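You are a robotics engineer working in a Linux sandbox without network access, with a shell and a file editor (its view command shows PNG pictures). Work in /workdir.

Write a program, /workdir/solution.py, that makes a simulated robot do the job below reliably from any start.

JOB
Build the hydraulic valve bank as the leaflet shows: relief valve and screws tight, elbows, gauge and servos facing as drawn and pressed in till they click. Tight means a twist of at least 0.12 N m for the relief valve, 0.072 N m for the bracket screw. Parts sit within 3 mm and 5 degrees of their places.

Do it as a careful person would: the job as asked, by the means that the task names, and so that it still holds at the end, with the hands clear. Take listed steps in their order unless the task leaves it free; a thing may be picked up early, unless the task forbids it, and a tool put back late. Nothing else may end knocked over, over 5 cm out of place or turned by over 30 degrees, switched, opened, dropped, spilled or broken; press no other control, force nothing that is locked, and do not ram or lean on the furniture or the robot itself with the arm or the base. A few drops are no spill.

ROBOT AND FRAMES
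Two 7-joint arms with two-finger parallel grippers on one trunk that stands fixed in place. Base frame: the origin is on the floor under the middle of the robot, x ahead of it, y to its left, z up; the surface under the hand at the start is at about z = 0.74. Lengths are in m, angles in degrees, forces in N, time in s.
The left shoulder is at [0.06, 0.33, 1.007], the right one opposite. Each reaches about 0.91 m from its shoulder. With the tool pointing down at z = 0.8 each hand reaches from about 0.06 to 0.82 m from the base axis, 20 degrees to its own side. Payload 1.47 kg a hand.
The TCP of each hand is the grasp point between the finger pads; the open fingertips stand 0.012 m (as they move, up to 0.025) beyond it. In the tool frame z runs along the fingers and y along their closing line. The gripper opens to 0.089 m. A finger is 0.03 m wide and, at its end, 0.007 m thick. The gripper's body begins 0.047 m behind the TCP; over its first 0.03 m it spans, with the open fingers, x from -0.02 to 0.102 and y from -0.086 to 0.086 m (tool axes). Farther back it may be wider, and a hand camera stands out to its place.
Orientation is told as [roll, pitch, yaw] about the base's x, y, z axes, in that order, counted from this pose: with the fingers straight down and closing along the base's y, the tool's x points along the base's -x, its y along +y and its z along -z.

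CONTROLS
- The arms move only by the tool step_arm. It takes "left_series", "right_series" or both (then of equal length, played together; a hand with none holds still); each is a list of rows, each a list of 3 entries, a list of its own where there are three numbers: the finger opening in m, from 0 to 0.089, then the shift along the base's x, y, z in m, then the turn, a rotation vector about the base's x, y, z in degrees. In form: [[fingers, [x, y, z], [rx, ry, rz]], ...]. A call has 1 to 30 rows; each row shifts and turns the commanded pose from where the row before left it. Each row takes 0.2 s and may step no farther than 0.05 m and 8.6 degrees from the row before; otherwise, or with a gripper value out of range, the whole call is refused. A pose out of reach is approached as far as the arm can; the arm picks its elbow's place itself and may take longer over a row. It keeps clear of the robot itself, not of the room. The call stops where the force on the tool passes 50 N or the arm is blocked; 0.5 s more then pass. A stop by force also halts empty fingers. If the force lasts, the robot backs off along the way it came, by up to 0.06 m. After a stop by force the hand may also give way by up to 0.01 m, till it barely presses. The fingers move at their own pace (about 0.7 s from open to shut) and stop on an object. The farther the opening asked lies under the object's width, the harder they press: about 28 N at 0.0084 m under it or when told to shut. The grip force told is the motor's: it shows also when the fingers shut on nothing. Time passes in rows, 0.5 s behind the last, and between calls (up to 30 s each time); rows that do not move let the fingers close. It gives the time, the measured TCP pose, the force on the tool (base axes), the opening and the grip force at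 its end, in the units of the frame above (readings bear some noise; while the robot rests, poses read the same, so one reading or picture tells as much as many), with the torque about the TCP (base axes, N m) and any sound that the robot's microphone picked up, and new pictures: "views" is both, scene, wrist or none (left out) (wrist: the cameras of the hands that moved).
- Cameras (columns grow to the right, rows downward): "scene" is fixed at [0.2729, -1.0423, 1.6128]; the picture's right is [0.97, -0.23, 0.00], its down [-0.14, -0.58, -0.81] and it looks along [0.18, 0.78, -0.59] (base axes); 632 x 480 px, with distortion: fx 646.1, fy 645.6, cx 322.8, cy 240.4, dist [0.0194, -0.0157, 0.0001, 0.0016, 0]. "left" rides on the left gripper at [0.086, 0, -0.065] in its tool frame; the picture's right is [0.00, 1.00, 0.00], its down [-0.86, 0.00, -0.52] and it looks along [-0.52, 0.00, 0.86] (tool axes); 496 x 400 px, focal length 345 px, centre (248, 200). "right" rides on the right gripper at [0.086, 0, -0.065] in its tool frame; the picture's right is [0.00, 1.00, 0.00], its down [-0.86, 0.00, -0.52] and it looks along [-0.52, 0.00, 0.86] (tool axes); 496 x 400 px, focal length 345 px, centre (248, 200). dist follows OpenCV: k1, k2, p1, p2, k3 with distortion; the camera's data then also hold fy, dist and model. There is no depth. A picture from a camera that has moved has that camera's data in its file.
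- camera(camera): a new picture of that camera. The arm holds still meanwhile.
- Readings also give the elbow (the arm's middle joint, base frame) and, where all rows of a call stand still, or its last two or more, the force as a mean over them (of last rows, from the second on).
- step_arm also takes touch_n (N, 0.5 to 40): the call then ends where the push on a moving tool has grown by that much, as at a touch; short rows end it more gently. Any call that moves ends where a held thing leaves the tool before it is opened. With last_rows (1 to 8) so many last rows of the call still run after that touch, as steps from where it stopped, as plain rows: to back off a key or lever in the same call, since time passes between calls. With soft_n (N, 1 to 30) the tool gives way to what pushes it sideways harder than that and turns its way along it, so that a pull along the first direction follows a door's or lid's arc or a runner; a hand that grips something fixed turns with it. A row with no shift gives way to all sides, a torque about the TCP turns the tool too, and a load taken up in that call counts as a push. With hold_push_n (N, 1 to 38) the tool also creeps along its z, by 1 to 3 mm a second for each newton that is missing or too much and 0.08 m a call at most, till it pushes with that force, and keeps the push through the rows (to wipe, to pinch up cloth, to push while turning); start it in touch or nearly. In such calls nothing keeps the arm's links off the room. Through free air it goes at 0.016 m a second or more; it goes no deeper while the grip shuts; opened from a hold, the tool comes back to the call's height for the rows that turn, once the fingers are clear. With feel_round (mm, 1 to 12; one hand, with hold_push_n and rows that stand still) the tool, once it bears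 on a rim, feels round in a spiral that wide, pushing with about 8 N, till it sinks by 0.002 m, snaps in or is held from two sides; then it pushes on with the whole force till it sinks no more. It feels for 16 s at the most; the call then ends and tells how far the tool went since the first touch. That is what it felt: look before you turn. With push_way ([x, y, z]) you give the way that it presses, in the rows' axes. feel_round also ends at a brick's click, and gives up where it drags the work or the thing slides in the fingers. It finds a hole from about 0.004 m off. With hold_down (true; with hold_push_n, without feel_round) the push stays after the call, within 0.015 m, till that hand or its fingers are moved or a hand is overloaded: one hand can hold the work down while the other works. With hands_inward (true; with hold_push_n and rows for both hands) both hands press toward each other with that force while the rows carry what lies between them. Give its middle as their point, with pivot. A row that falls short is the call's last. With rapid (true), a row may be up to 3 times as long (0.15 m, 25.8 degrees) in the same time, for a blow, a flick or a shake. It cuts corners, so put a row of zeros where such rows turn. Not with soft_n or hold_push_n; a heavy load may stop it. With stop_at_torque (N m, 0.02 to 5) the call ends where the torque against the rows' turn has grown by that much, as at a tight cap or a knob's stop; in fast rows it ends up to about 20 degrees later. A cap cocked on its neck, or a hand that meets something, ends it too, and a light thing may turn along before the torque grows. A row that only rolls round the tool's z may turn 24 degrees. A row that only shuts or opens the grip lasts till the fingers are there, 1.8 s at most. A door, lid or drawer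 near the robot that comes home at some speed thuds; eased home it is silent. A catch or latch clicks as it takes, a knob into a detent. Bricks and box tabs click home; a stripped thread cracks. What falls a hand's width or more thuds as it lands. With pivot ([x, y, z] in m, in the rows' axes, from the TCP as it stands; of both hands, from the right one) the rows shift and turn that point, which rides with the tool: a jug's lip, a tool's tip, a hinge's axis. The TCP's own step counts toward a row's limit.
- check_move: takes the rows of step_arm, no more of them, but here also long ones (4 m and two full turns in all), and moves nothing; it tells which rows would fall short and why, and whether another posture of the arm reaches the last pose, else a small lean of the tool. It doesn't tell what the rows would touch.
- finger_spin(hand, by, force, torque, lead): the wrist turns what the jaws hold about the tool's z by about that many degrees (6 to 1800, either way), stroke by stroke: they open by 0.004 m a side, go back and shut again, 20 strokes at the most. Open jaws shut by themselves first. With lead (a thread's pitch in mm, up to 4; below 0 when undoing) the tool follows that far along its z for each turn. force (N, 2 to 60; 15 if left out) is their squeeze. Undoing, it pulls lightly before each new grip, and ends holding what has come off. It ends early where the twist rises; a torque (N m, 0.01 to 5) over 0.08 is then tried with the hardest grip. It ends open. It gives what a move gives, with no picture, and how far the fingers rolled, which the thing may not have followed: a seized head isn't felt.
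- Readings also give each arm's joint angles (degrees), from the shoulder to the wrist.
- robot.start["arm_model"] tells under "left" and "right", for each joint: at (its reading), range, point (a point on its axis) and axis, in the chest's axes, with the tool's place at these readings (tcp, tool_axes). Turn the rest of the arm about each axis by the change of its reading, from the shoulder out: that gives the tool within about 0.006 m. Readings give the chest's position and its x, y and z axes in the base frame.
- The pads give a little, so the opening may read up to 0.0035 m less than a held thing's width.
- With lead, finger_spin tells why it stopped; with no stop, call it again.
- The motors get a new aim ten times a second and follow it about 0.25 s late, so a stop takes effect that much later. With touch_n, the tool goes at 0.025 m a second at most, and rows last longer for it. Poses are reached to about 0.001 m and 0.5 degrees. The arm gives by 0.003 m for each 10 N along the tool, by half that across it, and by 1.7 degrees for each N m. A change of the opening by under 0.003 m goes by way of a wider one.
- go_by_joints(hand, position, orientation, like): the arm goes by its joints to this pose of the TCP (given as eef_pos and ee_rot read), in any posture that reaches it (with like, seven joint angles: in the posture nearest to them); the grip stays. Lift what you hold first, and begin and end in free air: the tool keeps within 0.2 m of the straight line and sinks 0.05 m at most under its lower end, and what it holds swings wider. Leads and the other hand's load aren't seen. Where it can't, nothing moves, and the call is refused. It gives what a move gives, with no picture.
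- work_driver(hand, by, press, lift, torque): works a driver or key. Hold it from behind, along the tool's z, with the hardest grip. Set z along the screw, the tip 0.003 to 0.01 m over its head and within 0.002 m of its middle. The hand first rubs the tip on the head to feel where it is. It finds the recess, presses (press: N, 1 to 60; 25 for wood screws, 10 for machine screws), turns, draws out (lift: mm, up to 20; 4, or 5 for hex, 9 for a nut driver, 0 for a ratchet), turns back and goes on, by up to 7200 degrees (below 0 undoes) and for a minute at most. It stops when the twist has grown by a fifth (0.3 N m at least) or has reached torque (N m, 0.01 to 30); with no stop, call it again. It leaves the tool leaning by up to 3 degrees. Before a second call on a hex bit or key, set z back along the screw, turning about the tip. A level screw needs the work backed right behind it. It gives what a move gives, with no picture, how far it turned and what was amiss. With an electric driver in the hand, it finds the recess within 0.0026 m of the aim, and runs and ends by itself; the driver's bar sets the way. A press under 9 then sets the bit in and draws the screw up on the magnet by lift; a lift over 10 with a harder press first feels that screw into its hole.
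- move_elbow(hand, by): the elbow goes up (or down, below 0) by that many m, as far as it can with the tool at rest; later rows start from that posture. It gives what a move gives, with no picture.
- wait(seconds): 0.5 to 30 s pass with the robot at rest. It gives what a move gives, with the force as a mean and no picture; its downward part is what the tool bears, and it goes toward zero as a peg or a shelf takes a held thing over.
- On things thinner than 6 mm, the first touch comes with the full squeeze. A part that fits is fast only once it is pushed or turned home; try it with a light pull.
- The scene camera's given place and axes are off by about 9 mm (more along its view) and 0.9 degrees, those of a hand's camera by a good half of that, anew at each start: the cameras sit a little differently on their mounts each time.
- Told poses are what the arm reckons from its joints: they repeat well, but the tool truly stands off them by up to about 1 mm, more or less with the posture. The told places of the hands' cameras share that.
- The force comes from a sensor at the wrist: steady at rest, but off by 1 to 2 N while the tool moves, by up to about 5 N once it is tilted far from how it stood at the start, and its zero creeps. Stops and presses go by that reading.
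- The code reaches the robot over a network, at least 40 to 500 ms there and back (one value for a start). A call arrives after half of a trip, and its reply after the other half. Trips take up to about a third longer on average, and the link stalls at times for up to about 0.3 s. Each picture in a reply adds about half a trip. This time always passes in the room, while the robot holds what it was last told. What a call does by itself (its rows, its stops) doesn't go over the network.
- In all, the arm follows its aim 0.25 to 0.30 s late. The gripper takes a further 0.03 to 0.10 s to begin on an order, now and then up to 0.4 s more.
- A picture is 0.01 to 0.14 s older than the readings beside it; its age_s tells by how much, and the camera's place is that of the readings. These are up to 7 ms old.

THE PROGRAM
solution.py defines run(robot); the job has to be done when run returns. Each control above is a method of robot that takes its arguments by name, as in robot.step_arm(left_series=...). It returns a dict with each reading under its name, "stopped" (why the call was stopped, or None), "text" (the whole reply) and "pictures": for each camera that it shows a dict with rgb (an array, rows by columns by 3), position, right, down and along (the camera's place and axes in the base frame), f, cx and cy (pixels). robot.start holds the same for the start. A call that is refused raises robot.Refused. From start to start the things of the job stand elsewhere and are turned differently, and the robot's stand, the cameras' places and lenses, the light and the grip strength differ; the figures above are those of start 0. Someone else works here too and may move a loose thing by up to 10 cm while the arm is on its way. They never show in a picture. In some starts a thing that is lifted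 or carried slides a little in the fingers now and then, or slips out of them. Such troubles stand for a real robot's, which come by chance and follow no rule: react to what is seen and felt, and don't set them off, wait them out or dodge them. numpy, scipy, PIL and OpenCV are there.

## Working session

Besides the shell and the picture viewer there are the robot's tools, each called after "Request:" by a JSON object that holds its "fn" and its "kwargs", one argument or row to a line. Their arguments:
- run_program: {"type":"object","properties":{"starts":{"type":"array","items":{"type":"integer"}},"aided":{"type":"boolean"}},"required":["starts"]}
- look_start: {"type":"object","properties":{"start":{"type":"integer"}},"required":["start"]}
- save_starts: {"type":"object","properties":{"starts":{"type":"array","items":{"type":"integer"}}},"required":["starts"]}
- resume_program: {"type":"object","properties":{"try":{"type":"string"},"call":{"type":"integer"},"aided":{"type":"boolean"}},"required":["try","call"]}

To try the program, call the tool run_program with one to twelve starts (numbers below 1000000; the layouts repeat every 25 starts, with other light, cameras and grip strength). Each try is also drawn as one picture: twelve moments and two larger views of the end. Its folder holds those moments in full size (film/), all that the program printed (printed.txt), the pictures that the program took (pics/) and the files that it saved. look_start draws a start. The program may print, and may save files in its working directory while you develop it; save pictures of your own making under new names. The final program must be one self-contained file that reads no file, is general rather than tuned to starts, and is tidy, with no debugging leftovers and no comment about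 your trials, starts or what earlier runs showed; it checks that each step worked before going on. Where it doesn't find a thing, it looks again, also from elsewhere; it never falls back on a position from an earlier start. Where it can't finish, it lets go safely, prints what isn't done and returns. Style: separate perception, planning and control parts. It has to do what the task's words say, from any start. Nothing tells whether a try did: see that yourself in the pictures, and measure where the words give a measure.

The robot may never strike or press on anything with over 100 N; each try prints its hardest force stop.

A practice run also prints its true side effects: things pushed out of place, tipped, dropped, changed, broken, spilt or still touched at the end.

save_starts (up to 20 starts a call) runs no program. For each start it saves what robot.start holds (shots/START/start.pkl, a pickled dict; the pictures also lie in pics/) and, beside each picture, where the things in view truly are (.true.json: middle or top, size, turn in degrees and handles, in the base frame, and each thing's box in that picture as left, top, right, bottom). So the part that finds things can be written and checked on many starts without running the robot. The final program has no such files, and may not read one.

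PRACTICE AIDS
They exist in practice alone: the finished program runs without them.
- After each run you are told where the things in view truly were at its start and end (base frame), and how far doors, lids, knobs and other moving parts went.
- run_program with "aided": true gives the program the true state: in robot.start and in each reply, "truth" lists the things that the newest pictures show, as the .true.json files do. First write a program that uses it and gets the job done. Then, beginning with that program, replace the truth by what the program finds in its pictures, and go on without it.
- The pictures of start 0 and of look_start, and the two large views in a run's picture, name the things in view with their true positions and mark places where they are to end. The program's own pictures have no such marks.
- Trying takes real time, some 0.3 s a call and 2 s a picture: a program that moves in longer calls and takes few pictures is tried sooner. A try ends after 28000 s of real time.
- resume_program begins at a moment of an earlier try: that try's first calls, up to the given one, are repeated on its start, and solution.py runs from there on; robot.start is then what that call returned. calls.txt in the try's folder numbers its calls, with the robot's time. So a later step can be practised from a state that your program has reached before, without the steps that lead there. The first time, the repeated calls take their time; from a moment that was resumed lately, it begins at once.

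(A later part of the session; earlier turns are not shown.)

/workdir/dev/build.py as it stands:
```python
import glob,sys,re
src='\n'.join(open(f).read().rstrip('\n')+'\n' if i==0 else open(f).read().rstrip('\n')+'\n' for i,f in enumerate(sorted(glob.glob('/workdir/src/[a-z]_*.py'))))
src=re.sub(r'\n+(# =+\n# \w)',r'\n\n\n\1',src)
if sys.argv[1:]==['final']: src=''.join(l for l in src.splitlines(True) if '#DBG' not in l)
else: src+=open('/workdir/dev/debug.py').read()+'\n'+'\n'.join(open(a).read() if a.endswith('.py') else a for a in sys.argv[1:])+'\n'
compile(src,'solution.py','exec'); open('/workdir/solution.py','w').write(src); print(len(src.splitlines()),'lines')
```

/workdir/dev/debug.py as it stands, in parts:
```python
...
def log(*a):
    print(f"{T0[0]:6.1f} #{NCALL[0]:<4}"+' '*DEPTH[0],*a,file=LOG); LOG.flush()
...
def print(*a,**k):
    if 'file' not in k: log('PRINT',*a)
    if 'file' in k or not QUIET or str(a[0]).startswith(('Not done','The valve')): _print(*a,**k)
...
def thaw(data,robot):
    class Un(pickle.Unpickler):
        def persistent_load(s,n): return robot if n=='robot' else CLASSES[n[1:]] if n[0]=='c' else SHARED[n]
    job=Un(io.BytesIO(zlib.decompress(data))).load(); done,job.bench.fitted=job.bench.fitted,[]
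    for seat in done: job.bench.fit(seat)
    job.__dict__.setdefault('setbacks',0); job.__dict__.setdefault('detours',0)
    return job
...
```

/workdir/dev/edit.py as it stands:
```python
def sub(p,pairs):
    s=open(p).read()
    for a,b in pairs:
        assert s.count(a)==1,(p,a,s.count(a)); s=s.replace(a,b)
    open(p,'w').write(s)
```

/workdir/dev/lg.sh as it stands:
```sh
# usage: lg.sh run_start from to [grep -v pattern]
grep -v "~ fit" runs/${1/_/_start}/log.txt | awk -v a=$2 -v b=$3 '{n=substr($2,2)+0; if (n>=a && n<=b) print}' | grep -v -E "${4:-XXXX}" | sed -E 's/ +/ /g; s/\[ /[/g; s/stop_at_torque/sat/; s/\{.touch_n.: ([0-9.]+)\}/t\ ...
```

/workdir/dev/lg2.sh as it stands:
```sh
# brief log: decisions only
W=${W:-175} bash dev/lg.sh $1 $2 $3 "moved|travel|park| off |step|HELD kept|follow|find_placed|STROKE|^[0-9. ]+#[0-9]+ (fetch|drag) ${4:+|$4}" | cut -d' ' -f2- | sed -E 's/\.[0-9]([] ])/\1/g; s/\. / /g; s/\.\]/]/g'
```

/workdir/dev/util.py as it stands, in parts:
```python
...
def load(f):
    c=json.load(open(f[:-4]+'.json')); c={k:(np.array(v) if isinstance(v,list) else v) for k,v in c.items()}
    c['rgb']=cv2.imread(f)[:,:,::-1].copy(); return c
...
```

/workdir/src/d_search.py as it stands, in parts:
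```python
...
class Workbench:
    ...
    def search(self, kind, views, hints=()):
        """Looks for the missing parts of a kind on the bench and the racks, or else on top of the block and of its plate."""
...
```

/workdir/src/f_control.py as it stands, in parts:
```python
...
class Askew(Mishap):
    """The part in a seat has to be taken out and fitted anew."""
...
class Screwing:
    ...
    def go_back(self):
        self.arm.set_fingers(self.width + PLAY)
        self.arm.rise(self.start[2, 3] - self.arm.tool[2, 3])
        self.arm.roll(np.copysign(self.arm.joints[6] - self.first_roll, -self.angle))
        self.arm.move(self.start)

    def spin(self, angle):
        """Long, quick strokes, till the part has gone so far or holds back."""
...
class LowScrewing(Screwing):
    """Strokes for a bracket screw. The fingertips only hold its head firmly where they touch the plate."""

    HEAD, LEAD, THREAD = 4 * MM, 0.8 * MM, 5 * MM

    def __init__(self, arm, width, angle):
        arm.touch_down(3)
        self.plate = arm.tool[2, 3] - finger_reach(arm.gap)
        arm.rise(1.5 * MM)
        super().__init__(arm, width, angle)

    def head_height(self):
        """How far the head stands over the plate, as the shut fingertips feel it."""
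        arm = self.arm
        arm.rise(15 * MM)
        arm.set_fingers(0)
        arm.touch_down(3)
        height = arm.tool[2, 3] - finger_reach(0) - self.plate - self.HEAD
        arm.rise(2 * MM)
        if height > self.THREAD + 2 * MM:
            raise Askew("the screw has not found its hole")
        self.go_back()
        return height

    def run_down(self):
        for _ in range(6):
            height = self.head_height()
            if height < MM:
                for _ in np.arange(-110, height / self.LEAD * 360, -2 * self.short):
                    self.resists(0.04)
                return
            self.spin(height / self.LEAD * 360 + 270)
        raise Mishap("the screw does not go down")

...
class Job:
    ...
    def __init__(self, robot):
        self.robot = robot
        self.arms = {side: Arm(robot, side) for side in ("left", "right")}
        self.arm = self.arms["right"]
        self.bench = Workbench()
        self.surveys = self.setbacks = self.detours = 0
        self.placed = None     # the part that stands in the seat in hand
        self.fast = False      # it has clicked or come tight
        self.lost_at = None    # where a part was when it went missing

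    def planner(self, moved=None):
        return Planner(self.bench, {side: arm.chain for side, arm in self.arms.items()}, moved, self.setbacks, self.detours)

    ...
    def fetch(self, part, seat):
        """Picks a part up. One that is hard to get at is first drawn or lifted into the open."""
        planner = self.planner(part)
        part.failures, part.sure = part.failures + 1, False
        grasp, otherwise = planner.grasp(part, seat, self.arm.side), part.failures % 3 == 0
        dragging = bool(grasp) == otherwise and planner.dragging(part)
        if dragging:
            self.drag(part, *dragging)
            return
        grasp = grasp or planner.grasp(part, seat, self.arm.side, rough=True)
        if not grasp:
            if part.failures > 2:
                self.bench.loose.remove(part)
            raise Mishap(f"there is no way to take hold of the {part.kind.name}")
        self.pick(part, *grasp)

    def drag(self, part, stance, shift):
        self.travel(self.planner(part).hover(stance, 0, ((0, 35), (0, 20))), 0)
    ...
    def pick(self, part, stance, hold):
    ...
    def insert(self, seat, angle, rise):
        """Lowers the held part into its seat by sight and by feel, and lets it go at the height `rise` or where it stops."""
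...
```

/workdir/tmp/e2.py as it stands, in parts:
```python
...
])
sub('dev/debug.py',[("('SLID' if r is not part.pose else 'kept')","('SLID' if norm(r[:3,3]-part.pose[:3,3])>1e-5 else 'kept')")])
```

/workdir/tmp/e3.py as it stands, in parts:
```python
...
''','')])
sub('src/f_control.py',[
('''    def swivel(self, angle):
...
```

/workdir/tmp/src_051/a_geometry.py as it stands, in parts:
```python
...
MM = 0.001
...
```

```bash
cd /workdir && cat dev/show.py | head -40; ls runs/052_start133/ runs/052_start133/pics | head -20; grep STROKE runs/052_start133/log.txt | awk -F'#' '{print $2}' | sed -n '1,14p' | cut -c1-80 | tr -s ' ' | paste -sd'|'
```

```text
exec(open('dev/lab.py').read())
ims=[]; cls=True; size=240; cols=6
for a in sys.argv[1:]:
    if a=='-n': cls=False
    elif a.startswith('-s'): size=int(a[2:]); cols=1440//size
    elif '_' in a: R=Run(a.replace('_','_start'))
    elif a[0]=='v': ims.append(cv2.resize(R.view(int(a[1:]),False).rgb.astype(np.uint8),(size,size)))
    else: ims+=R.show(int(a),cls,size)
montage(ims,cols,'tmp/a.png')
runs/052_start133/:
calls.txt
film
film.png
log.pkl
log.txt
pics
printed.txt
solution.py

runs/052_start133/pics:
000_left.json
000_left.png
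000_right.json
000_right.png
000_scene.json
000_scene.png
011_right.json
011_right.png
013_right.json
86 STROKE __init__ 0.022 -200.0 None (161, 0.771, 79.0)|117 STROKE spin None (-116, 0.767, 77.0)|125 STROKE resists 0.08 False (-160, 0.767, 78.0)|133 STROKE resists 0.08 True (-179, 0.767, 78.0)|141 STROKE resists 0.16 True (173, 0.767, 77.0)|605 STROKE __init__ 0.009 -200.0 None None|682 STROKE __init__ 0.009 -200.0 None None|691 STROKE head_height 5.03 None|770 STROKE spin 2532.72 None None|779 STROKE head_height 5.03 None|858 STROKE spin 2532.72 None None|867 STROKE head_height 4.93 None|946 STROKE spin 2487.72 None None|955 STROKE head_height 5.03 None
```

```bash
cd /workdir && W=200 bash dev/lg.sh 052_133 655 700 "travel|park|STROKE spin" | cut -d' ' -f2- | cut -c1-150 | grep -v "moved" | tail -28;  python dev/show.py 052_133 -n -s360 v592 v597 v599 v616 v620 v626 v632 v675 v677 v1145 2>&1 | tail -3
```

```text
#664 . step t4 [508.2 -83.5 834.2] f [-0.2 0.5 -0.3] tz-0.04 gap9.7 g27.9 j7 -92.9 
#665 . step t3 [508.5 -83.1 828.7] f [0.2 0.3 0.1] tz-0.02 gap9.7 g27.8 j7 -92.9 stopped in row 6: TOUCH
#666 . step t3 [508.5 -83.1 828.7] f [0. 0.2 0.5] tz-0.02 gap9.7 g27.9 j7 -92.9 stopped in row 3: TOUCH
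#667 . step t4 [508. -79.7 833.9] f [0. 0.3 -0.6] tz-0.04 gap9.7 g27.9 j7 -93.0 
#668 . step t3 [508.1 -79.7 828.7] f [0.7 0.4 0.2] tz-0.02 gap9.7 g28.5 j7 -93.0 stopped in row 6: TOUCH
#669 . step t3 [508.2 -79.7 828.7] f [0.6 0.4 0.3] tz-0.02 gap9.7 g27.8 j7 -93.0 stopped in row 3: TOUCH
#670 . step t4 [503.8 -81.2 833.8] f [0.3 0.2 -0.1] tz-0.04 gap9.7 g27.9 j7 -92.3 
#671 . step t3 [503.8 -81.3 828.6] f [0.3 0.1 0.1] tz-0.03 gap9.7 g28.0 j7 -92.2 stopped in row 6: TOUCH
#672 . step t3 [503.9 -81.2 828.5] f [0.3 -0.1 0.3] tz-0.03 gap9.7 g27.6 j7 -92.2 stopped in row 3: TOUCH
#674 check bracket screw 1
#675 ~ follow 185 (v675) valve block m0.86 [570.3 -27.2 760.4] yaw77.2 up[0 0 100] e[0.6 0.1] tyaw77.0
#675 ~ seated 186 (v675) bracket screw m0.54 [506.4 -81.5 803.9] yaw77.6 up[0 0 100] e[19.4 298.5 51.9] tyaw177.0 tilt0
#675 off [-0.3 0.2 6.6]
#675 = find_placed -0.3614 
#675 fasten bracket screw 1 -200
#675 = last_grip (right [506.4 -81.5 824.7] tilt0 q[29 19 0 118 0 43 -93], hold w9 slant0 [-0. 0. 27.3], -200) 
#677 ~ follow 187 (v677) valve block m0.87 [570.7 -27.2 760.2] yaw77.1 up[-1 0 100] e[0.9 0.1] tyaw77.0
#677 ~ seated 188 (v677) bracket screw m0.54 [506.7 -81.5 803.9] yaw77.1 up[0 0 100] e[19.7 298.5 51.9] tyaw177.0 tilt0
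#677 off [-0.3 0.2 6.7]
#677 = find_placed -0.01107 
#678 . step t6 [506.5 -81.7 839.8] f [0. 0. -0.2] tz-0.03 gap15.6 g0.1 j7 -93.5 
#679 . step t4 [506.7 -81.6 824.7] f [0.2 -0.1 -0.1] tz-0.03 gap15.6 g0.1 j7 -92.7 
#680 . step t3 [506.7 -81.3 823.9] f [-0.2 0. -0.1] tz-0.03 gap15.6 g0.1 j7 -92.7 stopped in row 5: TOUCH
#682 STROKE __init__ 0.009 -200.0 None None
#685 . step t3 [507.1 -81.4 832.2] f [0.3 0.1 0.4] tz-0.03 gap0.0 g22.6 j7 -92.6 stopped in row 14: TOUCH
#691 STROKE head_height 5.03 None
#693 . step {'sat': 0.08} [507.1 -81.1 825. ] f [0.4 -0.1 -0.3] tz-0.03 gap9.2 g28.3 j7 97.5 
#699 . step {'sat': 0.08} [507.1 -81.4 825.1] f [-0.3 0. 0. ] tz-0.04 gap8.8 g27.6 j7 97.2 
                                          ~~~~~~^^^^^^^^^^^^^^^^^^
  File "<string>", line 52, in view
KeyError: 592
```

```bash
cd /workdir && python dev/show.py 052_133 -n -s480 v590 v597 v599 v620 v632 v675 2>&1 | tail -3; W=200 bash dev/lg.sh 052_133 690 780 | cut -d' ' -f2- | cut -c1-130 | head -16
```

```text
#691 STROKE head_height 5.03 None
#693 . step {'sat': 0.08} [507.1 -81.1 825. ] f [0.4 -0.1 -0.3] tz-0.03 gap9.2 g28.3 j7 97.5 
#699 . step {'sat': 0.08} [507.1 -81.4 825.1] f [-0.3 0. 0. ] tz-0.04 gap8.8 g27.6 j7 97.2 
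#705 . step {'sat': 0.08} [506.3 -81.6 824.6] f [-0.2 -0.4 -0.5] tz-0.04 gap8.8 g28.2 j7 97.2 
#711 . step {'sat': 0.08} [506.8 -81.3 825. ] f [-1. -0.3 1.6] tz-0.02 gap8.8 g27.9 j7 96.8 
#717 . step {'sat': 0.08} [506.7 -82.2 824.5] f [-0.3 -0.1 -0.1] tz-0.03 gap8.8 g27.6 j7 97.4 
#723 . step {'sat': 0.08} [506.6 -82.4 824.8] f [-0.3 0.1 0. ] tz-0.03 gap8.8 g27.6 j7 97.1 
#729 . step {'sat': 0.08} [507.4 -81.4 825.1] f [-0.4 -0.3 0.2] tz-0.02 gap9.2 g27.8 j7 98.2 
#735 . step {'sat': 0.08} [507.3 -81.9 824.8] f [-0.7 0.4 0.2] tz-0.04 gap8.8 g27.4 j7 97.7 
#741 . step {'sat': 0.08} [507.2 -81.5 824.2] f [-0.4 -0.1 -0.2] tz-0.04 gap8.8 g28.1 j7 97.0 
#747 . step {'sat': 0.08} [507.5 -82.2 824.6] f [-0.6 -0.3 1.6] tz-0.02 gap8.8 g27.9 j7 97.5 
#753 . step {'sat': 0.08} [507.6 -81.5 825.5] f [-1.2 0.6 1.2] tz-0.03 gap8.8 g28.1 j7 96.9 
#759 . step {'sat': 0.08} [506.6 -82.2 824.5] f [-0.7 0. -0.4] tz-0.02 gap9.2 g27.3 j7 97.5 
#765 . step {'sat': 0.08} [507.5 -82. 825.3] f [-0.6 -0.3 -0.5] tz-0.02 gap8.8 g27.4 j7 34.9 
#770 STROKE spin 2532.72 None None
#773 . step t3 [508.2 -81. 832.2] f [-0.8 -0.4 0.6] tz-0.02 gap0.0 g22.0 j7 -91.9 stopped in row 13: TOUCH
```

View /workdir/tmp/a.png

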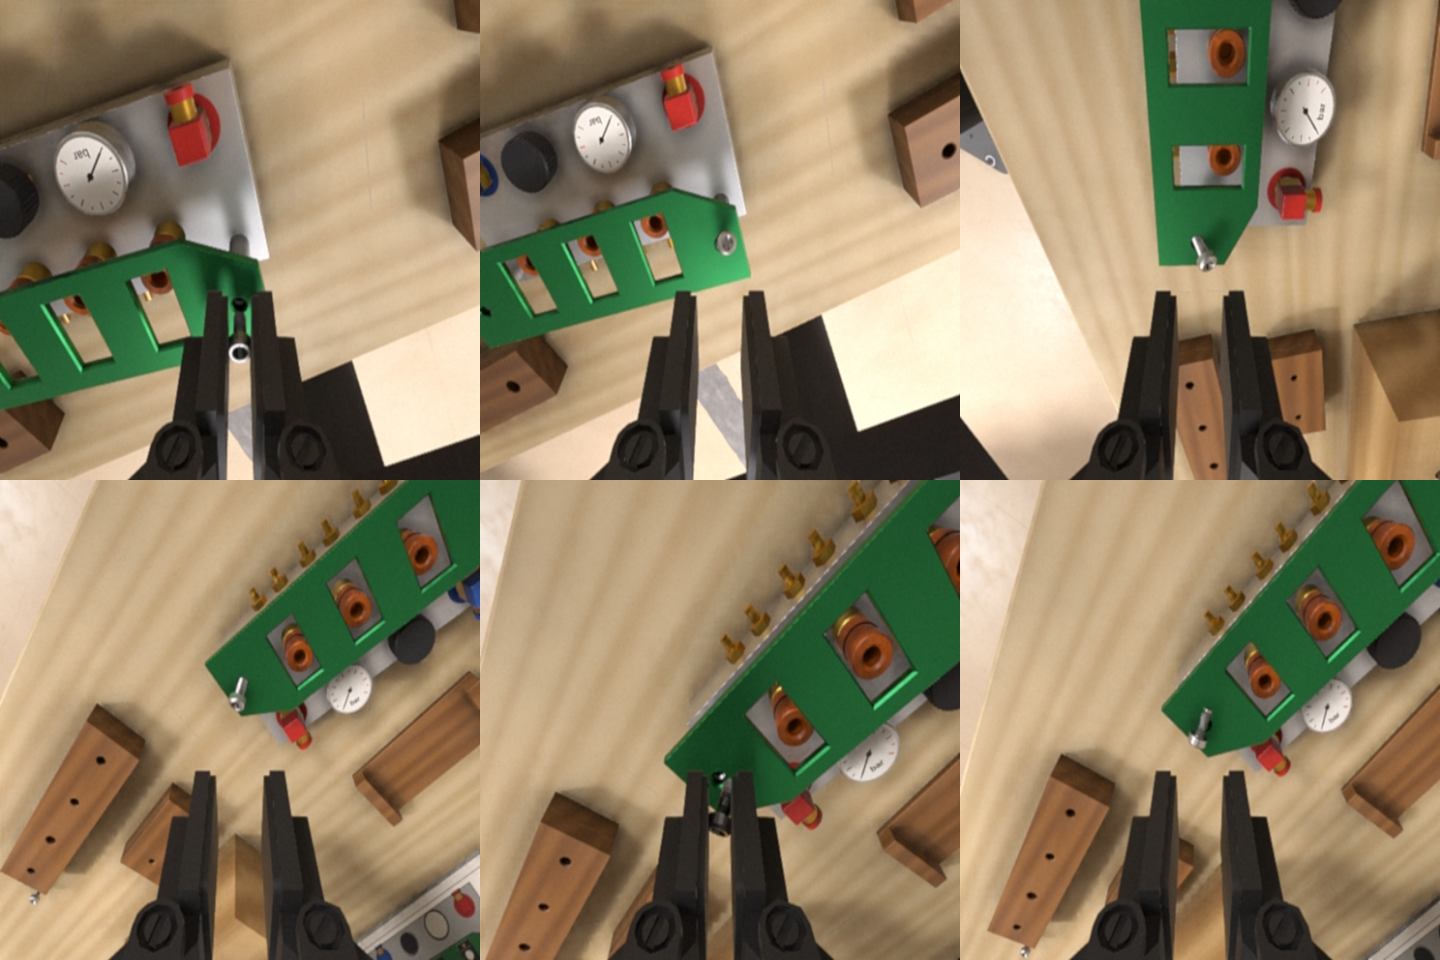

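```bash
cd /workdir && cat > tmp/scr.py <<'EOF'
import re,glob
for f in sorted(glob.glob('runs/04[5689]_*/log.txt')+glob.glob('runs/05*_*/log.txt')):
    L=open(f).read().split('\n'); 
    for i,l in enumerate(L):
        m=re.search(r'insert bracket screw (\d) (\S+) (\S+)',l)
        if not m: continue
        stops=[];held=None;blk=None;tcp=None;out=''
        for k in L[i+1:i+400]:
            if 'check bracket' in k or 'PRINT' in k: break
            a=re.search(r'follow \d+ \(v\d+\) bracket screw m(\S+) \[\s*\S+\s+\S+\s+([\d.]+)',k)
            if a: held=float(a[2]); mer=a[1]; off=tcp-held if tcp else None
            a=re.search(r'valve block m\S+ \[\s*\S+\s+\S+\s+([\d.]+)',k)
            if a: blk=float(a[1])
            a=re.search(r"touch_n': (\d)\} \[\s*\S+\s+\S+\s+([\d.]+).*gap(\S+)",k)
            if a:
                tcp=float(a[2]); gap=a[3]
                if a[1]=='3': stops.append((round(tcp-off-blk-36.8,1),'T' if 'TOUCH' in k else ''))
        for k in L[i+1:i+600]:
            a=re.search(r'STROKE head_height (\S+)|PRINT (.*)',k)
            if a: out=a[1] or a[2][17:50]; break
        s=' '.join(f'{h}{t}' for h,t in stops[:3]+(stops[-2:] if len(stops)>5 else stops[3:]))
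        print(f[5:17].replace('start',''),m[1],float(m[3])*1000,'m'+mer,'g'+gap,len(stops),s,'->',out)
EOF
python tmp/scr.py | awk '{print}' | tail -110 | cut -c1-110
```

```text
045_26/ 1 5.0 m0.81 g8.8 11 12.4T 12.4T 12.1T 12.5T 5.1T -> 4.73
045_26/ 2 5.0 m0.76 g9.2 1 7.2T -> 4.33
045_33/ 1 5.0 m0.77 g8.8 11 12.0T 12.0T 12.7T 12.7T 5.4T -> 4.53
045_33/ 2 5.0 m0.87 g8.8 1 4.9T -> 4.63
045_42/ 1 5.0 m0.74 g8.7 7 5.0T 5.0T 5.0T 4.8T 1.7T -> 4.33
045_42/ 2 5.0 m0.67 g8.7 1 4.1T -> 4.23
045_48/ 1 6.5 m0.81 g9.0 5 9.3T 9.1T 12.9T 9.3T 6.0T -> 4.63
045_48/ 2 5.0 m0.84 g9.4 1 6.4T -> 4.53
046_54/ 1 5.0 m0.77 g9.0 1 8.8T -> 6.83
046_54/ 2 5.0 m0.81 g9.0 19 10.1T 10.0T 14.5T 10.2T 7.4T -> 4.73
046_56/ 1 6.5 m0.80 g8.8 1 4.1 -> 4.53
046_56/ 2 5.0 m0.76 g8.8 1 4.2T -> 4.43
046_62/ 1 5.0 m0.84 g8.9 1 3.9T -> 4.63
046_62/ 2 5.0 m0.84 g8.9 1 5.8T -> 4.33
046_65/ 1 5.0 m0.76 g9.1 1 8.2T -> 4.73
046_65/ 2 8.0 m0.85 g8.8 7 10.6T 10.1T 11.4T 11.3T 5.5T -> 4.33
046_67/ 1 5.0 m0.76 g8.8 1 5.1T -> 4.43
046_67/ 2 5.0 m0.75 g8.8 1 6.9T -> 4.33
046_69/ 1 5.0 m0.72 g8.6 1 4.5T -> 4.83
046_69/ 2 5.0 m0.75 g8.6 1 6.3T -> 4.63
046_72/ 1 6.5 m0.85 g8.8 1 9.3 -> 4.63
046_72/ 2 5.0 m0.85 g8.8 1 4.0T -> 4.63
046_73/ 1 5.0 m0.81 g8.8 1 5.9T -> 4.43
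046_73/ 2 5.0 m0.76 g8.8 1 4.1T -> 4.53
048_75/ 1 5.0 m0.85 g8.8 1 3.3T -> the fingers met something on thei
048_75/ 1 5.0 m0.81 g8.8 8 14.8T 14.9T 14.8T 15.4T 15.6T -> the bracket screw 1 did not go in
048_75/ 1 5.0 m0.82 g8.8 34 14.8T 14.9T 15.4T 13.1T 13.1T -> the bracket screw 1 did not go in
048_75/ 1 5.0 m0.69 g8.8 34 8.8T 8.7T 8.2T 11.8T 11.6T -> the bracket screw 1 did not go in
048_75/ 1 5.0 m0.70 g8.8 34 9.8T 9.0T 8.7T 12.3T 12.3T -> the bracket screw 1 did not go in
048_75/ 1 5.0 m0.81 g8.8 34 13.0T 12.8T 10.5T 12.5T 12.5T -> the bracket screw 1 did not go in
048_75/ 1 5.0 m0.77 g8.8 10 8.0T 7.9T 7.8T 7.1T 7.0T ->  screw 1, bracket screw 2, servo 
048_76/ 1 5.0 m0.76 g8.8 1 4.2T -> 4.43
048_76/ 2 5.0 m0.74 g8.8 1 7.6T -> 4.33
048_77/ 1 6.5 m0.81 g8.8 1 2.9T -> 4.63
048_77/ 2 5.0 m0.90 g8.8 1 5.1T -> 4.63
048_78/ 1 8.0 m0.86 g9.0 1 7.4 -> 4.43
048_78/ 2 5.0 m0.82 g9.0 1 3.2T -> 4.43
048_80/ 1 5.0 m0.76 g8.8 1 4.0T -> 4.63
048_80/ 2 5.0 m0.83 g8.8 1 4.6T -> 4.53
048_82/ 1 5.0 m0.80 g8.9 1 5.5T -> 4.73
048_82/ 2 8.0 m0.89 g8.9 1 8.0T -> 4.63
048_83/ 1 5.0 m0.84 g8.7 1 1.5T -> 4.63
048_83/ 2 5.0 m0.73 g8.7 1 5.2T -> 4.53
048_85/ 1 8.0 m0.79 g8.8 1 7.4T -> 4.53
048_85/ 2 5.0 m0.92 g8.8 5 11.4T 11.3T 11.1T 11.1T 7.1T -> 4.83
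048_86/ 1 5.0 m0.86 g8.7 1 2.7T -> 4.53
048_86/ 2 5.0 m0.92 g8.7 1 8.6T -> 4.63
048_99/ 1 5.0 m0.86 g8.8 1 5.4T -> 4.73
048_99/ 2 5.0 m0.78 g8.8 1 4.9T -> 4.43
049_100 1 8.0 m0.84 g8.7 1 6.4 -> 4.53
049_100 2 6.5 m0.86 g8.7 1 7.1T -> 4.63
049_104 1 5.0 m0.78 g8.8 1 5.6T -> 4.63
049_104 2 5.0 m0.83 g8.8 1 5.8T -> 4.43
049_109 1 6.5 m0.77 g8.7 1 7.6T -> 4.63
049_109 2 5.0 m0.77 g8.7 1 4.6T -> 4.73
049_112 1 5.0 m0.81 g9.2 5 7.9T 7.9T 10.9T 7.9T 5.0T -> 4.73
049_112 2 5.0 m0.79 g8.8 1 6.8T -> 4.53
049_113 1 5.0 m0.76 g8.9 1 4.8T -> 4.63
049_113 2 5.0 m0.85 g8.9 1 7.0T -> 4.63
049_114 1 5.0 m0.77 g8.7 2 7.9T 5.8T -> 5.03
049_114 2 5.0 m0.74 g8.7 2 10.7T 8.0T -> 4.73
049_116 1 5.0 m0.81 g8.9 1 3.8T -> 4.83
049_116 2 5.0 m0.77 g8.9 1 5.4T -> 4.43
049_118 1 5.0 m0.82 g8.8 1 6.1T -> 4.53
049_118 2 5.0 m0.92 g9.2 1 1.0 -> the screw has not found its hole
049_118 2 5.0 m0.78 g8.8 1 2.3T -> 4.83
049_120 1 5.0 m0.75 g9.0 1 5.7 -> 4.63
049_120 2 5.0 m0.78 g9.0 1 4.9T -> 4.43
051_101 1 5.0 m0.77 g8.7 1 5.1T -> 4.53
051_101 2 5.0 m0.80 g8.7 7 12.7T 12.4T 12.5T 9.2T 6.0T -> 4.83
051_103 1 8.0 m0.86 g8.8 1 7.3T -> 4.63
051_103 2 8.0 m0.88 g8.8 1 8.3T -> 4.54
051_115 1 5.0 m0.80 g8.9 1 6.9T -> 4.83
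051_115 2 5.0 m0.89 g8.9 1 5.8T -> 4.53
051_117 1 5.0 m0.79 g8.8 1 3.4T -> 4.63
051_117 2 5.0 m0.81 g8.8 1 4.3T -> 4.43
051_121 1 5.0 m0.87 g9.0 1 4.4T -> 4.53
051_121 2 5.0 m0.80 g9.0 5 11.2T 11.2T 11.9T 11.9T 7.2T -> 4.43
051_122 1 5.0 m0.84 g8.7 1 5.6T -> 5.03
051_122 2 5.0 m0.80 g8.7 1 2.8T -> 4.43
051_123 1 5.0 m0.99 g8.9 0  -> the bracket screw 1 did not go in
051_123 1 5.0 m0.94 g8.9 1 2.5T -> 4.43
051_123 2 5.0 m0.76 g9.2 1 7.6T -> 4.33
051_129 1 5.0 m0.74 g8.8 3 8.8T 8.8T 7.7T -> 4.53
051_129 2 5.0 m0.85 g8.8 7 13.4T 13.4T 14.0T 14.3T 6.8T -> 4.53
051_131 1 5.0 m0.77 g8.8 1 4.2 -> 4.83
051_131 2 5.0 m0.74 g8.8 1 4.9 -> 4.33
052_132 1 8.0 m0.79 g8.7 1 7.0T -> 4.63
052_132 2 5.0 m0.89 g8.7 1 9.3T -> 4.83
052_133 1 5.0 m0.80 g8.8 2 11.4T 8.3T -> the screw has not found its hole
052_133 1 5.0 m0.46 g9.7 26 8.1T 8.1T 8.2T 8.1T 8.0T -> 5.03
052_133 1 6.5 m0.73 g8.8 1 7.8T -> 4.63
052_133 2 8.0 m0.83 g8.8 1 7.1T -> 4.73
052_135 1 6.5 m0.85 g8.8 1 4.8T -> 4.63
052_135 2 6.5 m0.84 g8.8 1 5.6T -> 4.63
052_136 1 5.0 m0.76 g8.8 1 4.8T -> 4.53
052_136 2 5.0 m0.74 g8.8 1 4.4T -> 4.73
052_137 1 5.0 m0.86 g8.8 1 4.5T -> 4.43
052_137 2 5.0 m0.78 g8.8 1 4.4T -> 4.63
052_139 1 5.0 m0.88 g8.8 11 6.2T 6.0T 9.9T 10.9T 3.4T -> 4.93
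052_139 2 5.0 m0.81 g8.8 5 12.5T 12.5T 13.0T 13.0T 5.4T -> 4.63
052_144 1 5.0 m0.77 g8.7 1 4.5T -> 4.63
052_144 2 5.0 m0.86 g8.7 1 5.2 -> the screw has not found its hole
052_144 2 5.0 m0.79 g8.7 1 4.5T -> 4.53
052_149 1 5.0 m0.87 g8.6 1 7.6T -> 4.73
052_149 2 5.0 m0.80 g8.6 1 4.5T -> 4.53
052_152 1 5.0 m0.83 g8.7 5 8.3T 8.3T 12.0T 8.3T 5.2T -> 4.43
052_152 2 8.0 m0.79 g8.7 7 10.4T 10.3T 11.5T 11.5T 6.6T -> 4.13
052_155 1 5.0 m0.56 g8.8 5 7.5T 7.5T 7.5T 7.5T 4.2T -> 4.63
052_155 2 5.0 m0.78 g8.8 1 5.8T -> 4.63
```

```bash
cd /workdir && cat > tmp/e.py <<'EOF'
import sys; sys.path.insert(0,'dev')
from edit import sub
sub('src/f_control.py',[
('''    HEAD, LEAD, THREAD = 4 * MM, 0.8 * MM, 5 * MM
''','''    HEAD, LEAD = 4 * MM, 0.8 * MM
    LEANING, CAUGHT = 7 * MM, 4 * MM  # a head over the one is askew; under the other, the thread has taken
'''),
('''        if height > self.THREAD + 2 * MM:
            raise Askew("the screw has not found its hole")
        self.go_back()
        return height

    def run_down(self):
        for _ in range(6):
            height = self.head_height()
            if height < MM:
''','''        return height

    def run_down(self):
        for highest in [self.LEANING] * 2 + [self.CAUGHT] * 5:
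            height = self.head_height()
            if height > highest:
                raise Askew("the screw has not found its hole")
            self.go_back()
            if height < MM:
'''),
('''            self.spin(height / self.LEAD * 360 + 270)
''','''            self.spin(800 if height > self.CAUGHT else height / self.LEAD * 360 + 270)
'''),
('''        grasp, otherwise = planner.grasp(part, seat, self.arm.side), part.failures % 3 == 0
''','''        self.attempts += 1
        grasp, otherwise = planner.grasp(part, seat, self.arm.side), self.attempts % 3 == 0
'''),
('''        self.pick(part, *grasp)
''','''        self.pick(part, *grasp)
        self.attempts = 0
'''),
('''        self.surveys = self.setbacks = self.detours = 0
''','''        self.surveys = self.setbacks = self.detours = 0
        self.attempts = 0      # at picking a part up, since one last worked
'''),
])
sub('dev/debug.py',[("job.__dict__.setdefault('detours',0)","job.__dict__.setdefault('detours',0); job.__dict__.setdefault('attempts',0)")])
EOF
python tmp/e.py; bash dev/lg2.sh 052_149 890 1140 | cut -c1-170 | head -50
```

```text
#894 = squaring 0 
#896 = seating (0, 0) 
#896 insert servo 3 0 0
#958 PRINT servo 3: the servo 3 did not go in
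#958 = seating (0, 0.0015) 
#958 insert servo 3 0 0.0015
#1017 PRINT servo 3: the servo 3 did not go in
#1017 lay_down servo 3
#1017 = laying [535 -121 752] up[0 -29 96] [15s]
#1022 examine servo m0.00 [535 -121 752] yaw-60 up[0 -29 96] e[-118 -38 -60] tyaw-101 tilt8
#1027 = search (servo m0.83 [539 -126 751] yaw-57 up[1 -28 96] e[0 -0 -0] tyaw-57 tilt18) 
#1027 fetch servo m0.83 [539 -126 751] yaw-57 up[1 -28 96] e[0 -0 -0] tyaw-57 tilt18 servo 3
#1027 = grasp (right [546 -121 782] tilt16 q[24 37 0 95 -3 64 -6], hold w15 slant0 [0 -0 31]) 
#1036 = squaring 0 
#1038 = seating (0, 0) 
#1038 insert servo 3 0 0
#1049 check servo 3
#1050 ~ seated 223 (v1050) servo m0.84 [653 -81 797] yaw-102 up[0 0 100] e[0 0 -0] tyaw-102 tilt0
#1050 fill servo 2
#1050 examine servo m0.80 [706 317 747 ] yaw-117 up[-100 0 0] e[2 0 0 ] tyaw144 tilt90
#1056 = search (servo m0.88 [705 318 747] yaw-101 up[-100 0 0] e[1 1 0] tyaw144 tilt90) 
#1056 fetch servo m0.88 [705 318 747] yaw-101 up[-100 0 0] e[1 1 0] tyaw144 tilt90 servo 2
#1056 = grasp (left [724 304 765] tilt0 q[2 52 0 73 0 55 -34], hold w29 slant90 [-24 -0 18]) [13s]
#1067 = squaring 0 
#1069 HELD SLID [-77 0 63] e[1 -1 -0] tyaw-35 tilt55
#1069 PRINT servo 2: the part has tipped in the fingers
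#1069 = seating (0, 0) 
#1069 insert servo 2 0 0
#1090 check servo 2
#1091 ~ seated 234 (v1091) servo m0.88 [659 -46 799 ] yaw-101 up[0 0 100] e[-1 -0 0] tyaw-101 tilt0
#1091 fill servo 1
#1091 examine servo m0.85 [583 313 747] yaw-65 up[-100 0 0] e[1 0 0] tyaw-72 tilt90
#1096 = search (servo m0.92 [580 311 747] yaw1 up[-100 0 0] e[-0 -0 0] tyaw-72 tilt90) 
#1096 fetch servo m0.92 [580 311 747] yaw1 up[-100 0 0] e[-0 -0 0] tyaw-72 tilt90 servo 1
#1096 = grasp (left [571 339 766] tilt65 q[-28 40 5 113 72 68 -151], hold w29 slant25 [-4 -0 34]) 
#1105 = squaring 0 
#1107 = seating (0, 0.0015) 
#1107 insert servo 1 0 0.0015
#1126 check servo 1
#1127 ~ seated 245 (v1127) servo m0.71 [668 -11 799] yaw-102 up[0 0 100] e[0 -0 0 ] tyaw-102 tilt0
#1127 fasten servo 1 0
#1127 = last_grip (left [668 -11 826] tilt0 q[29 57 1 54 -1 69 -73], hold w29 slant0 [0 -0 26], 0) 
#1129 ~ seated 247 (v1129) servo m0.59 [667 -11 798] yaw-102 up[0 0 100] e[-0 0 -0] tyaw-102 tilt0
#1133 check servo 1
#1134 ~ seated 249 (v1134) servo m0.66 [667 -11 797] yaw-102 up[0 0 100] e[-0 -0 -0] tyaw-102 tilt0
#1137 PRINT The valve bank is built.
#1137 END real 2944.6241648197174 cpu 289.461167187 MB 380
```

```bash
cd /workdir && bash dev/lg2.sh 052_152 470 720 | cut -c1-150 | grep -v "seated\|last_grip\|squaring" | head -44; W=200 bash dev/lg.sh 052_144 810 850 "travel|park|STROKE spin|moved|valve block" | cut -d' ' -f2- | cut -c1-140 | tail -26
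```

```text
881 #478 check servo plate
881 #479 fill bracket screw 1
881 #479 examine bracket screw m0.65 [606 65 752 ] yaw3 up[0 0 100] e[-0 -1 -0 ] tyaw4 tilt0
890 #485 = search (bracket screw m0.48 [607 66 752 ] yaw3 up[0 0 100] e[0 0 -0 ] tyaw4 tilt0) [4s]
890 #485 fetch bracket screw m0.48 [607 66 752 ] yaw3 up[0 0 100] e[0 0 -0 ] tyaw4 tilt0 bracket screw 1
890 #485 = grasp (right [607 66 773] tilt0 q[36 54 0 68 0 58 137], hold w9 slant0 [0 0 21]) [4s]
902 #488 PRINT bracket screw 1: the bracket screw is not where it was
902 #488 examine bracket screw m0.56 [456 -381 744] yaw-179 up[0 0 -100] e[2 -1 0] tyaw-150 tilt0
917 #496 = search (bracket screw m0.64 [454 -380 751] yaw-1 up[0 0 100] e[0 -0 -0] tyaw-150 tilt0) 
917 #496 fetch bracket screw m0.64 [454 -380 751] yaw-1 up[0 0 100] e[0 -0 -0] tyaw-150 tilt0 bracket screw 1
917 #496 = grasp (right [454 -380 773] tilt0 q[-7 8 0 144 0 27 -96], hold w9 slant0 [-0 0 21]) [6s]
937 #505 = seating (150, 0.005) 
937 #505 insert bracket screw 1 150 0.005
962 #522 check bracket screw 1
962 #523 fasten bracket screw 1 -200
#658 check bracket screw 1
#659 fill bracket screw 2
#659 examine bracket screw m0.48 [607 66 752 ] yaw3 up[0 0 100] e[63 -15 5 ] tyaw34 tilt78
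#666 = search () 
#666 PRINT bracket screw 2: the bracket screw is not where it was
#666 look_for bracket screw
#670 = search (bracket screw m0.47 [547 82 744] yaw162 up[99 -1 17] e[-0 1 0] tyaw34 tilt78) 
#670 examine bracket screw m0.47 [547 82 744] yaw162 up[99 -1 17] e[-0 1 0] tyaw34 tilt78
#674 = search () 
#674 PRINT bracket screw 2: the bracket screw is not where it was
#674 look_for bracket screw
#678 = search () 
#678 look_for bracket screw
#678 survey
#825 . step t4 [646.1 80.7 840.5] f [0.3 0.4 0.5] tz-0.02 gap8.7 g27.6 j7 138.6 
#826 ~ follow 201 (v826) bracket screw m0.87 [646. 81.2 811.2] yaw70.6 up[0 0 100] e[3. -6.8 -8.8] tyaw-80.0 tilt0
#826 HELD SLID [0 0 100] e[3. -6.8 -8.8] tyaw-80.0 tilt0
#827 . step t4 [645.7 79.5 842.8] f [0.7 0.5 0.6] tz-0.03 gap8.7 g27.4 j7 138.2 
#828 ~ follow 203 (v828) bracket screw m0.86 [645.8 80.1 813.3] yaw70.0 up[0 0 100] e[3.8 -6.9 -7.7] tyaw-80.0 tilt0
#828 HELD kept [0 0 100] e[3.6 -7. -7.5] tyaw-80.0 tilt0
#829 . step t4 [645.2 80. 839.1] f [0.6 0.4 0.5] tz-0.01 gap8.7 g28.3 j7 138.2 
#830 . step t4 [646.4 79.8 839.3] f [0.6 0.5 0.5] tz-0.02 gap8.7 g27.8 j7 137.7 
#831 . step t3 [646.7 79.6 831.2] f [0.4 0.5 3. ] tz-0.01 gap8.7 g28.0 j7 137.7 
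#833 check bracket screw 2
#834 ~ seated 206 (v834) bracket screw m0.82 [645.9 81. 799.5] yaw84.2 up[0 0 100] e[1.9 -5. -10.5] tyaw-81.0 tilt0
#834 off [0.2 -0.3 3. ]
#834 = find_placed 0.6554 
#834 fasten bracket screw 2 -200
#834 = last_grip (left [645.9 81. 823.9] tilt0 q[23 41 1 82 0 57 138], hold w9 slant0 [-0. 0. 27.3], -200) 
#836 ~ seated 208 (v836) bracket screw m0.79 [646.1 79.9 797.3] yaw84.4 up[0 0 100] e[2.1 -6.1 -12.7] tyaw-81.0 tilt0
#836 off [-0.4 -0.8 0.5]
#836 = find_placed 0.2678 
#837 . step t6 [645.8 79.6 840.3] f [0.6 0.4 0.6] tz-0.02 gap15.6 g0.0 j7 137.1 
#838 . step t4 [645.4 80. 824.9] f [0.4 0.5 0.3] tz-0.02 gap15.6 g0.1 j7 137.0 
#839 . step t4 [646.1 80.2 823.5] f [0.5 0.4 0.6] tz-0.01 gap15.6 g0.0 j7 137.0 
#840 . step t3 [646.3 80.2 823.5] f [0.3 0.5 1.1] tz-0.01 gap15.6 g0.0 j7 137.0 stopped in row 4: TOUCH
#842 STROKE __init__ 0.009 -200.0 None (-166, 0.806, 85.0)
#845 . step t3 [647.1 79.6 838.6] f [0.4 0.5 0.8] tz0.0 gap0.0 g21.7 j7 137.0 stopped in row 5: TOUCH
#848 PRINT bracket screw 2: the screw has not found its hole
#848 examine bracket screw m0.00 [646.1 79.9 797.3] yaw84.4 up[0 0 100] e[2.1 -6.1 -12.7] tyaw-81.0 tilt0
```

```bash
cd /workdir && python dev/build.py "MOST_STEPS=28" >/dev/null; W=220 bash dev/lg.sh 052_144 800 826 "travel|park|STROKE spin|valve block" | cut -d' ' -f2- | cut -c1-150 | tail -22; python dev/show.py 052_144 -n -s360 v820 v822 v824 v826 v828 v834 v836 2>&1 | tail -1; python - <<'EOF'
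import pickle
print([v['n'] for v in pickle.load(open('/workdir/runs/052_start144/log.pkl','rb'))['views'] if 805<v['n']<860])
print([v['n'] for v in pickle.load(open('/workdir/runs/052_start152/log.pkl','rb'))['views'] if 660<v['n']<760])
EOF
bash dev/lg2.sh 052_152 678 800 | cut -c1-150 | grep -v "seated\|last_grip\|squaring" | head -20;  W=200 bash dev/lg.sh 052_149 884 912 "travel|park|moved" | cut -d' ' -f2- | cut -c1-140 | tail -30
```

```text
#806 fill bracket screw 2
#806 examine bracket screw m0.69 [499.3 127.4 752. ] yaw-2.5 up[0 0 100] e[0.3 -1.6 -0. ] tyaw-152.0 tilt0
#811 = search (bracket screw m0.44 [498.1 129.4 752.1] yaw-1.3 up[0 0 100] e[-0.9 0.4 0.1] tyaw-152.0 tilt0) 
#811 fetch bracket screw m0.44 [498.1 129.4 752.1] yaw-1.3 up[0 0 100] e[-0.9 0.4 0.1] tyaw-152.0 tilt0 bracket screw 2
#811 = grasp (left [498. 129.4 773.4] tilt0 q[21 21 4 126 -3 33 70], hold w9 slant0 [-0. -0. 21.3]) [3s]
#817 ~ follow 197 (v817) bracket screw m0.99 [492.4 125.7 752.1] yaw-1.3 up[0 0 100] e[-6.6 -3.2 0.1] tyaw-152.0 tilt0
#817 moved [-5.7 -3.7 0. ] [0. -0. -0.]
#818 . step t6 [493.3 124.7 789.9] f [0.5 0.4 0.4] tz-0.01 gap16.0 g0.0 j7 71.6 
#819 . step t4 [492.2 125.8 773.5] f [0.7 0.5 0.4] tz-0.01 gap16.0 g0.0 j7 71.8 
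#820 = squaring 0 
#822 ~ follow 198 (v822) bracket screw m0.89 [492.2 125.6 797.2] yaw-1.5 up[0 0 100] e[-5.8 -5.4 -0.8] tyaw-152.0 tilt0
#822 moved [0.1 -0.1 -0.2] [-0.1 -0.2 0. ]
#822 HELD kept [0 0 100] e[-5.9 -5.3 -0.6] tyaw-152.0 tilt0
#822 = seating (-15, 0.005) 
#822 insert bracket screw 2 -15 0.005
#824 ~ follow 199 (v824) bracket screw m0.71 [645.7 81.5 845.1] yaw69.7 up[0 0 100] e[2.7 -6.6 -0.9] tyaw-81.0 tilt1
#824 moved [0.1 0. 0.3] [-0. -0.1 0. ]
#824 HELD kept [0 0 100] e[2.6 -6.6 -1.2] tyaw-81.0 tilt1
#825 . step t4 [646.1 80.7 840.5] f [0.3 0.4 0.5] tz-0.02 gap8.7 g27.6 j7 138.6 
#826 ~ follow 201 (v826) bracket screw m0.87 [646. 81.2 811.2] yaw70.6 up[0 0 100] e[3. -6.8 -8.8] tyaw-80.0 tilt0
#826 moved [-0.2 0.5 -7.8] [-0.1 0.1 0. ]
#826 HELD SLID [0 0 100] e[3. -6.8 -8.8] tyaw-80.0 tilt0
KeyError: 820
[806, 809, 811, 817, 822, 824, 826, 828, 834, 836, 851, 853, 856]
[662, 666, 668, 670, 672, 674, 676, 678, 681, 683, 685, 687, 689, 691, 693, 696, 699, 704, 706, 708, 710, 712, 714, 716, 718, 721, 725, 727, 730, 735, 743, 745, 751, 757]
#678 = search () 
#678 look_for bracket screw
#678 survey
#721 examine bracket screw m0.55 [546 80 744 ] yaw179 up[0 0 -100] e[2 -1 5 ] tyaw34 tilt78
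#727 = search (bracket screw m0.48 [547 80 744] yaw109 up[96 24 17] e[-0 -0 0] tyaw34 tilt78) 
#727 fetch bracket screw m0.48 [547 80 744] yaw109 up[96 24 17] e[-0 -0 0] tyaw34 tilt78 bracket screw 2
#727 = grasp (left [557 77 768 ] tilt10 q[28 29 -1 117 -4 24 16], hold w9 slant90 [-15 0 21]) [8s]
#735 = seating None 
#735 lay_down bracket screw 2
#735 = laying [482 32 746] up[97 26 0] [5s]
#740 examine bracket screw m0.00 [482 32 746] yaw-60 up[97 26 0] e[-57 -46 -42] tyaw41 tilt81
#745 = search (bracket screw m0.65 [485 33 744] yaw24 up[99 0 17] e[0 -0 0] tyaw-101 tilt78) 
#745 fetch bracket screw m0.65 [485 33 744] yaw24 up[99 0 17] e[0 -0 0] tyaw-101 tilt78 bracket screw 2
#745 = grasp (right [472 27 767] tilt60 q[56 47 -2 136 29 -62 3], hold w9 slant20 [-12 0 24]) 
#757 = seating (-60, 0.008) 
#757 insert bracket screw 2 -60 0.008
#778 check bracket screw 2
#779 fasten bracket screw 2 -200
#884 = search (servo m0.91 [560.1 44.7 746.8] yaw-53.8 up[-100 0 0] e[0.3 -0.4 -0.2] tyaw60.0 tilt90) 
#884 fetch servo m0.91 [560.1 44.7 746.8] yaw-53.8 up[-100 0 0] e[0.3 -0.4 -0.2] tyaw60.0 tilt90 servo 3
#884 = grasp (left [545.7 19.3 765.8] tilt65 q[51 59 4 76 -59 89 141], hold w29 slant25 [-4.2 0. 34.2]) 
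#890 ~ follow 199 (v890) servo m0.81 [560.5 45.6 747.1] yaw-6.8 up[-100 1 0] e[0.7 0.5 0.1] tyaw60.0 tilt90
#891 . step t6 [545.9 21. 780.3] f [-0.1 0. 0.7] tz0.01 gap36.0 g0.1 j7 140.2 
#892 . step t4 [545.6 20.6 765.1] f [0. 0. 0.6] tz0.02 gap36.0 g0.2 j7 140.5 
#893 . step t4 [545.6 20. 765.1] f [-0.1 0.3 0.5] tz0.0 gap36.0 g0.0 j7 140.9 
#894 = squaring 0 
#896 ~ follow 200 (v896) servo m0.59 [560.7 45.3 791.1] yaw-13.8 up[-100 1 0] e[1. 1.1 3.1] tyaw-119.0 tilt82
#896 HELD kept [-100 1 -1] e[1. 1.3 4.2] tyaw-119.0 tilt82
#896 = seating (0, 0) 
#896 insert servo 3 0 0
#901 ~ follow 201 (v901) servo m0.57 [657.3 -78.1 841.9] yaw-100.7 up[0 0 100] e[1.3 3.9 -1.5] tyaw-101.0 tilt8
#901 HELD kept [0 0 100] e[1.1 4. -1.8] tyaw-101.0 tilt8
#901 ~ follow 202 (v901) valve block m0.90 [619. -34. 760.8] yaw-100.3 up[0 0 100] e[0. 0.9] tyaw-100.0
#902 . step t4 [661.1 -60. 845.5] f [0.1 0.6 -0.1] tz0.02 gap29.9 g27.9 j7 94.7 
#903 ~ follow 203 (v903) servo m0.53 [657.6 -78.3 817. ] yaw-100.4 up[1 1 100] e[0.6 3.8 -0.4] tyaw-101.0 tilt8
#903 HELD kept [0 0 100] e[0.9 4.3 -1.5] tyaw-101.0 tilt8
#903 ~ follow 204 (v903) valve block m0.88 [619.3 -33.9 761.9] yaw-100.3 up[0 0 100] e[0.3 1. ] tyaw-100.0
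#904 . step t4 [660.7 -58.8 840.2] f [0. 0.9 -0.5] tz0.03 gap29.9 g28.3 j7 94.9 
#905 ~ follow 205 (v905) servo m0.48 [657.5 -76.5 810.3] yaw-99.9 up[-2 0 100] e[0.5 4.4 -2.1] tyaw-100.0 tilt9
#905 HELD kept [0 0 100] e[0.5 4.4 -1.8] tyaw-100.0 tilt9
#905 ~ follow 206 (v905) valve block m0.91 [619. -33.8 761.5] yaw-100.3 up[0 0 100] e[0. 1.1] tyaw-100.0
#906 . step t4 [660.6 -59. 839.4] f [0.6 3. 2.4] tz0.01 gap29.9 g28.0 j7 94.1 
#907 . step t4 [660.7 -59.3 839.3] f [0.1 4.2 3.5] tz-0.01 gap29.9 g27.9 j7 94.5 
#908 . step t3 [660.1 -59.5 834.8] f [-0.2 3.2 1.3] tz-0.01 gap29.9 g27.7 j7 94.5 stopped in row 4: TOUCH
#909 . step t3 [660.3 -59.4 834.6] f [-0.5 4. 1.2] tz-0.02 gap29.9 g28.0 j7 94.2 stopped in row 4: TOUCH
#910 . step t4 [660.5 -60.1 835.3] f [0.6 3.5 -1.8] tz-0.01 gap29.9 g27.6 j7 94.7 
#911 . step t3 [660.8 -59.9 834.7] f [-0.3 4.1 0.9] tz-0.01 gap29.9 g27.9 j7 94.5 stopped in row 4: TOUCH
#912 . step t3 [660.7 -60. 834.6] f [-0.6 4.1 1.2] tz-0.03 gap29.9 g28.3 j7 94.5 stopped in row 4: TOUCH
```

```bash
cd /workdir && python dev/show.py 052_144 -s240 197 198 201 206 v811 v817 v822 v834 2>&1 | tail -1; cat src/c_views.py | sed -n 1,344p | grep -n "GREY" 
```

```text
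30:    (GREY, (-0.09, -0.25, -0.45), (0.030, 0.045, 0.13), 0.5))
61:    weights[[DARK, PALE]] += weights[GREY]
62:    likeliest = weights[:GREY].argmax(0)
63:    weights[GREY] = greys
65:    odds[GREY] += 2
248:            self.rows[window][near & ((shown == own) | (shown >= (DARK if own == GREY else greys)))] = len(self.materials) - 1
```

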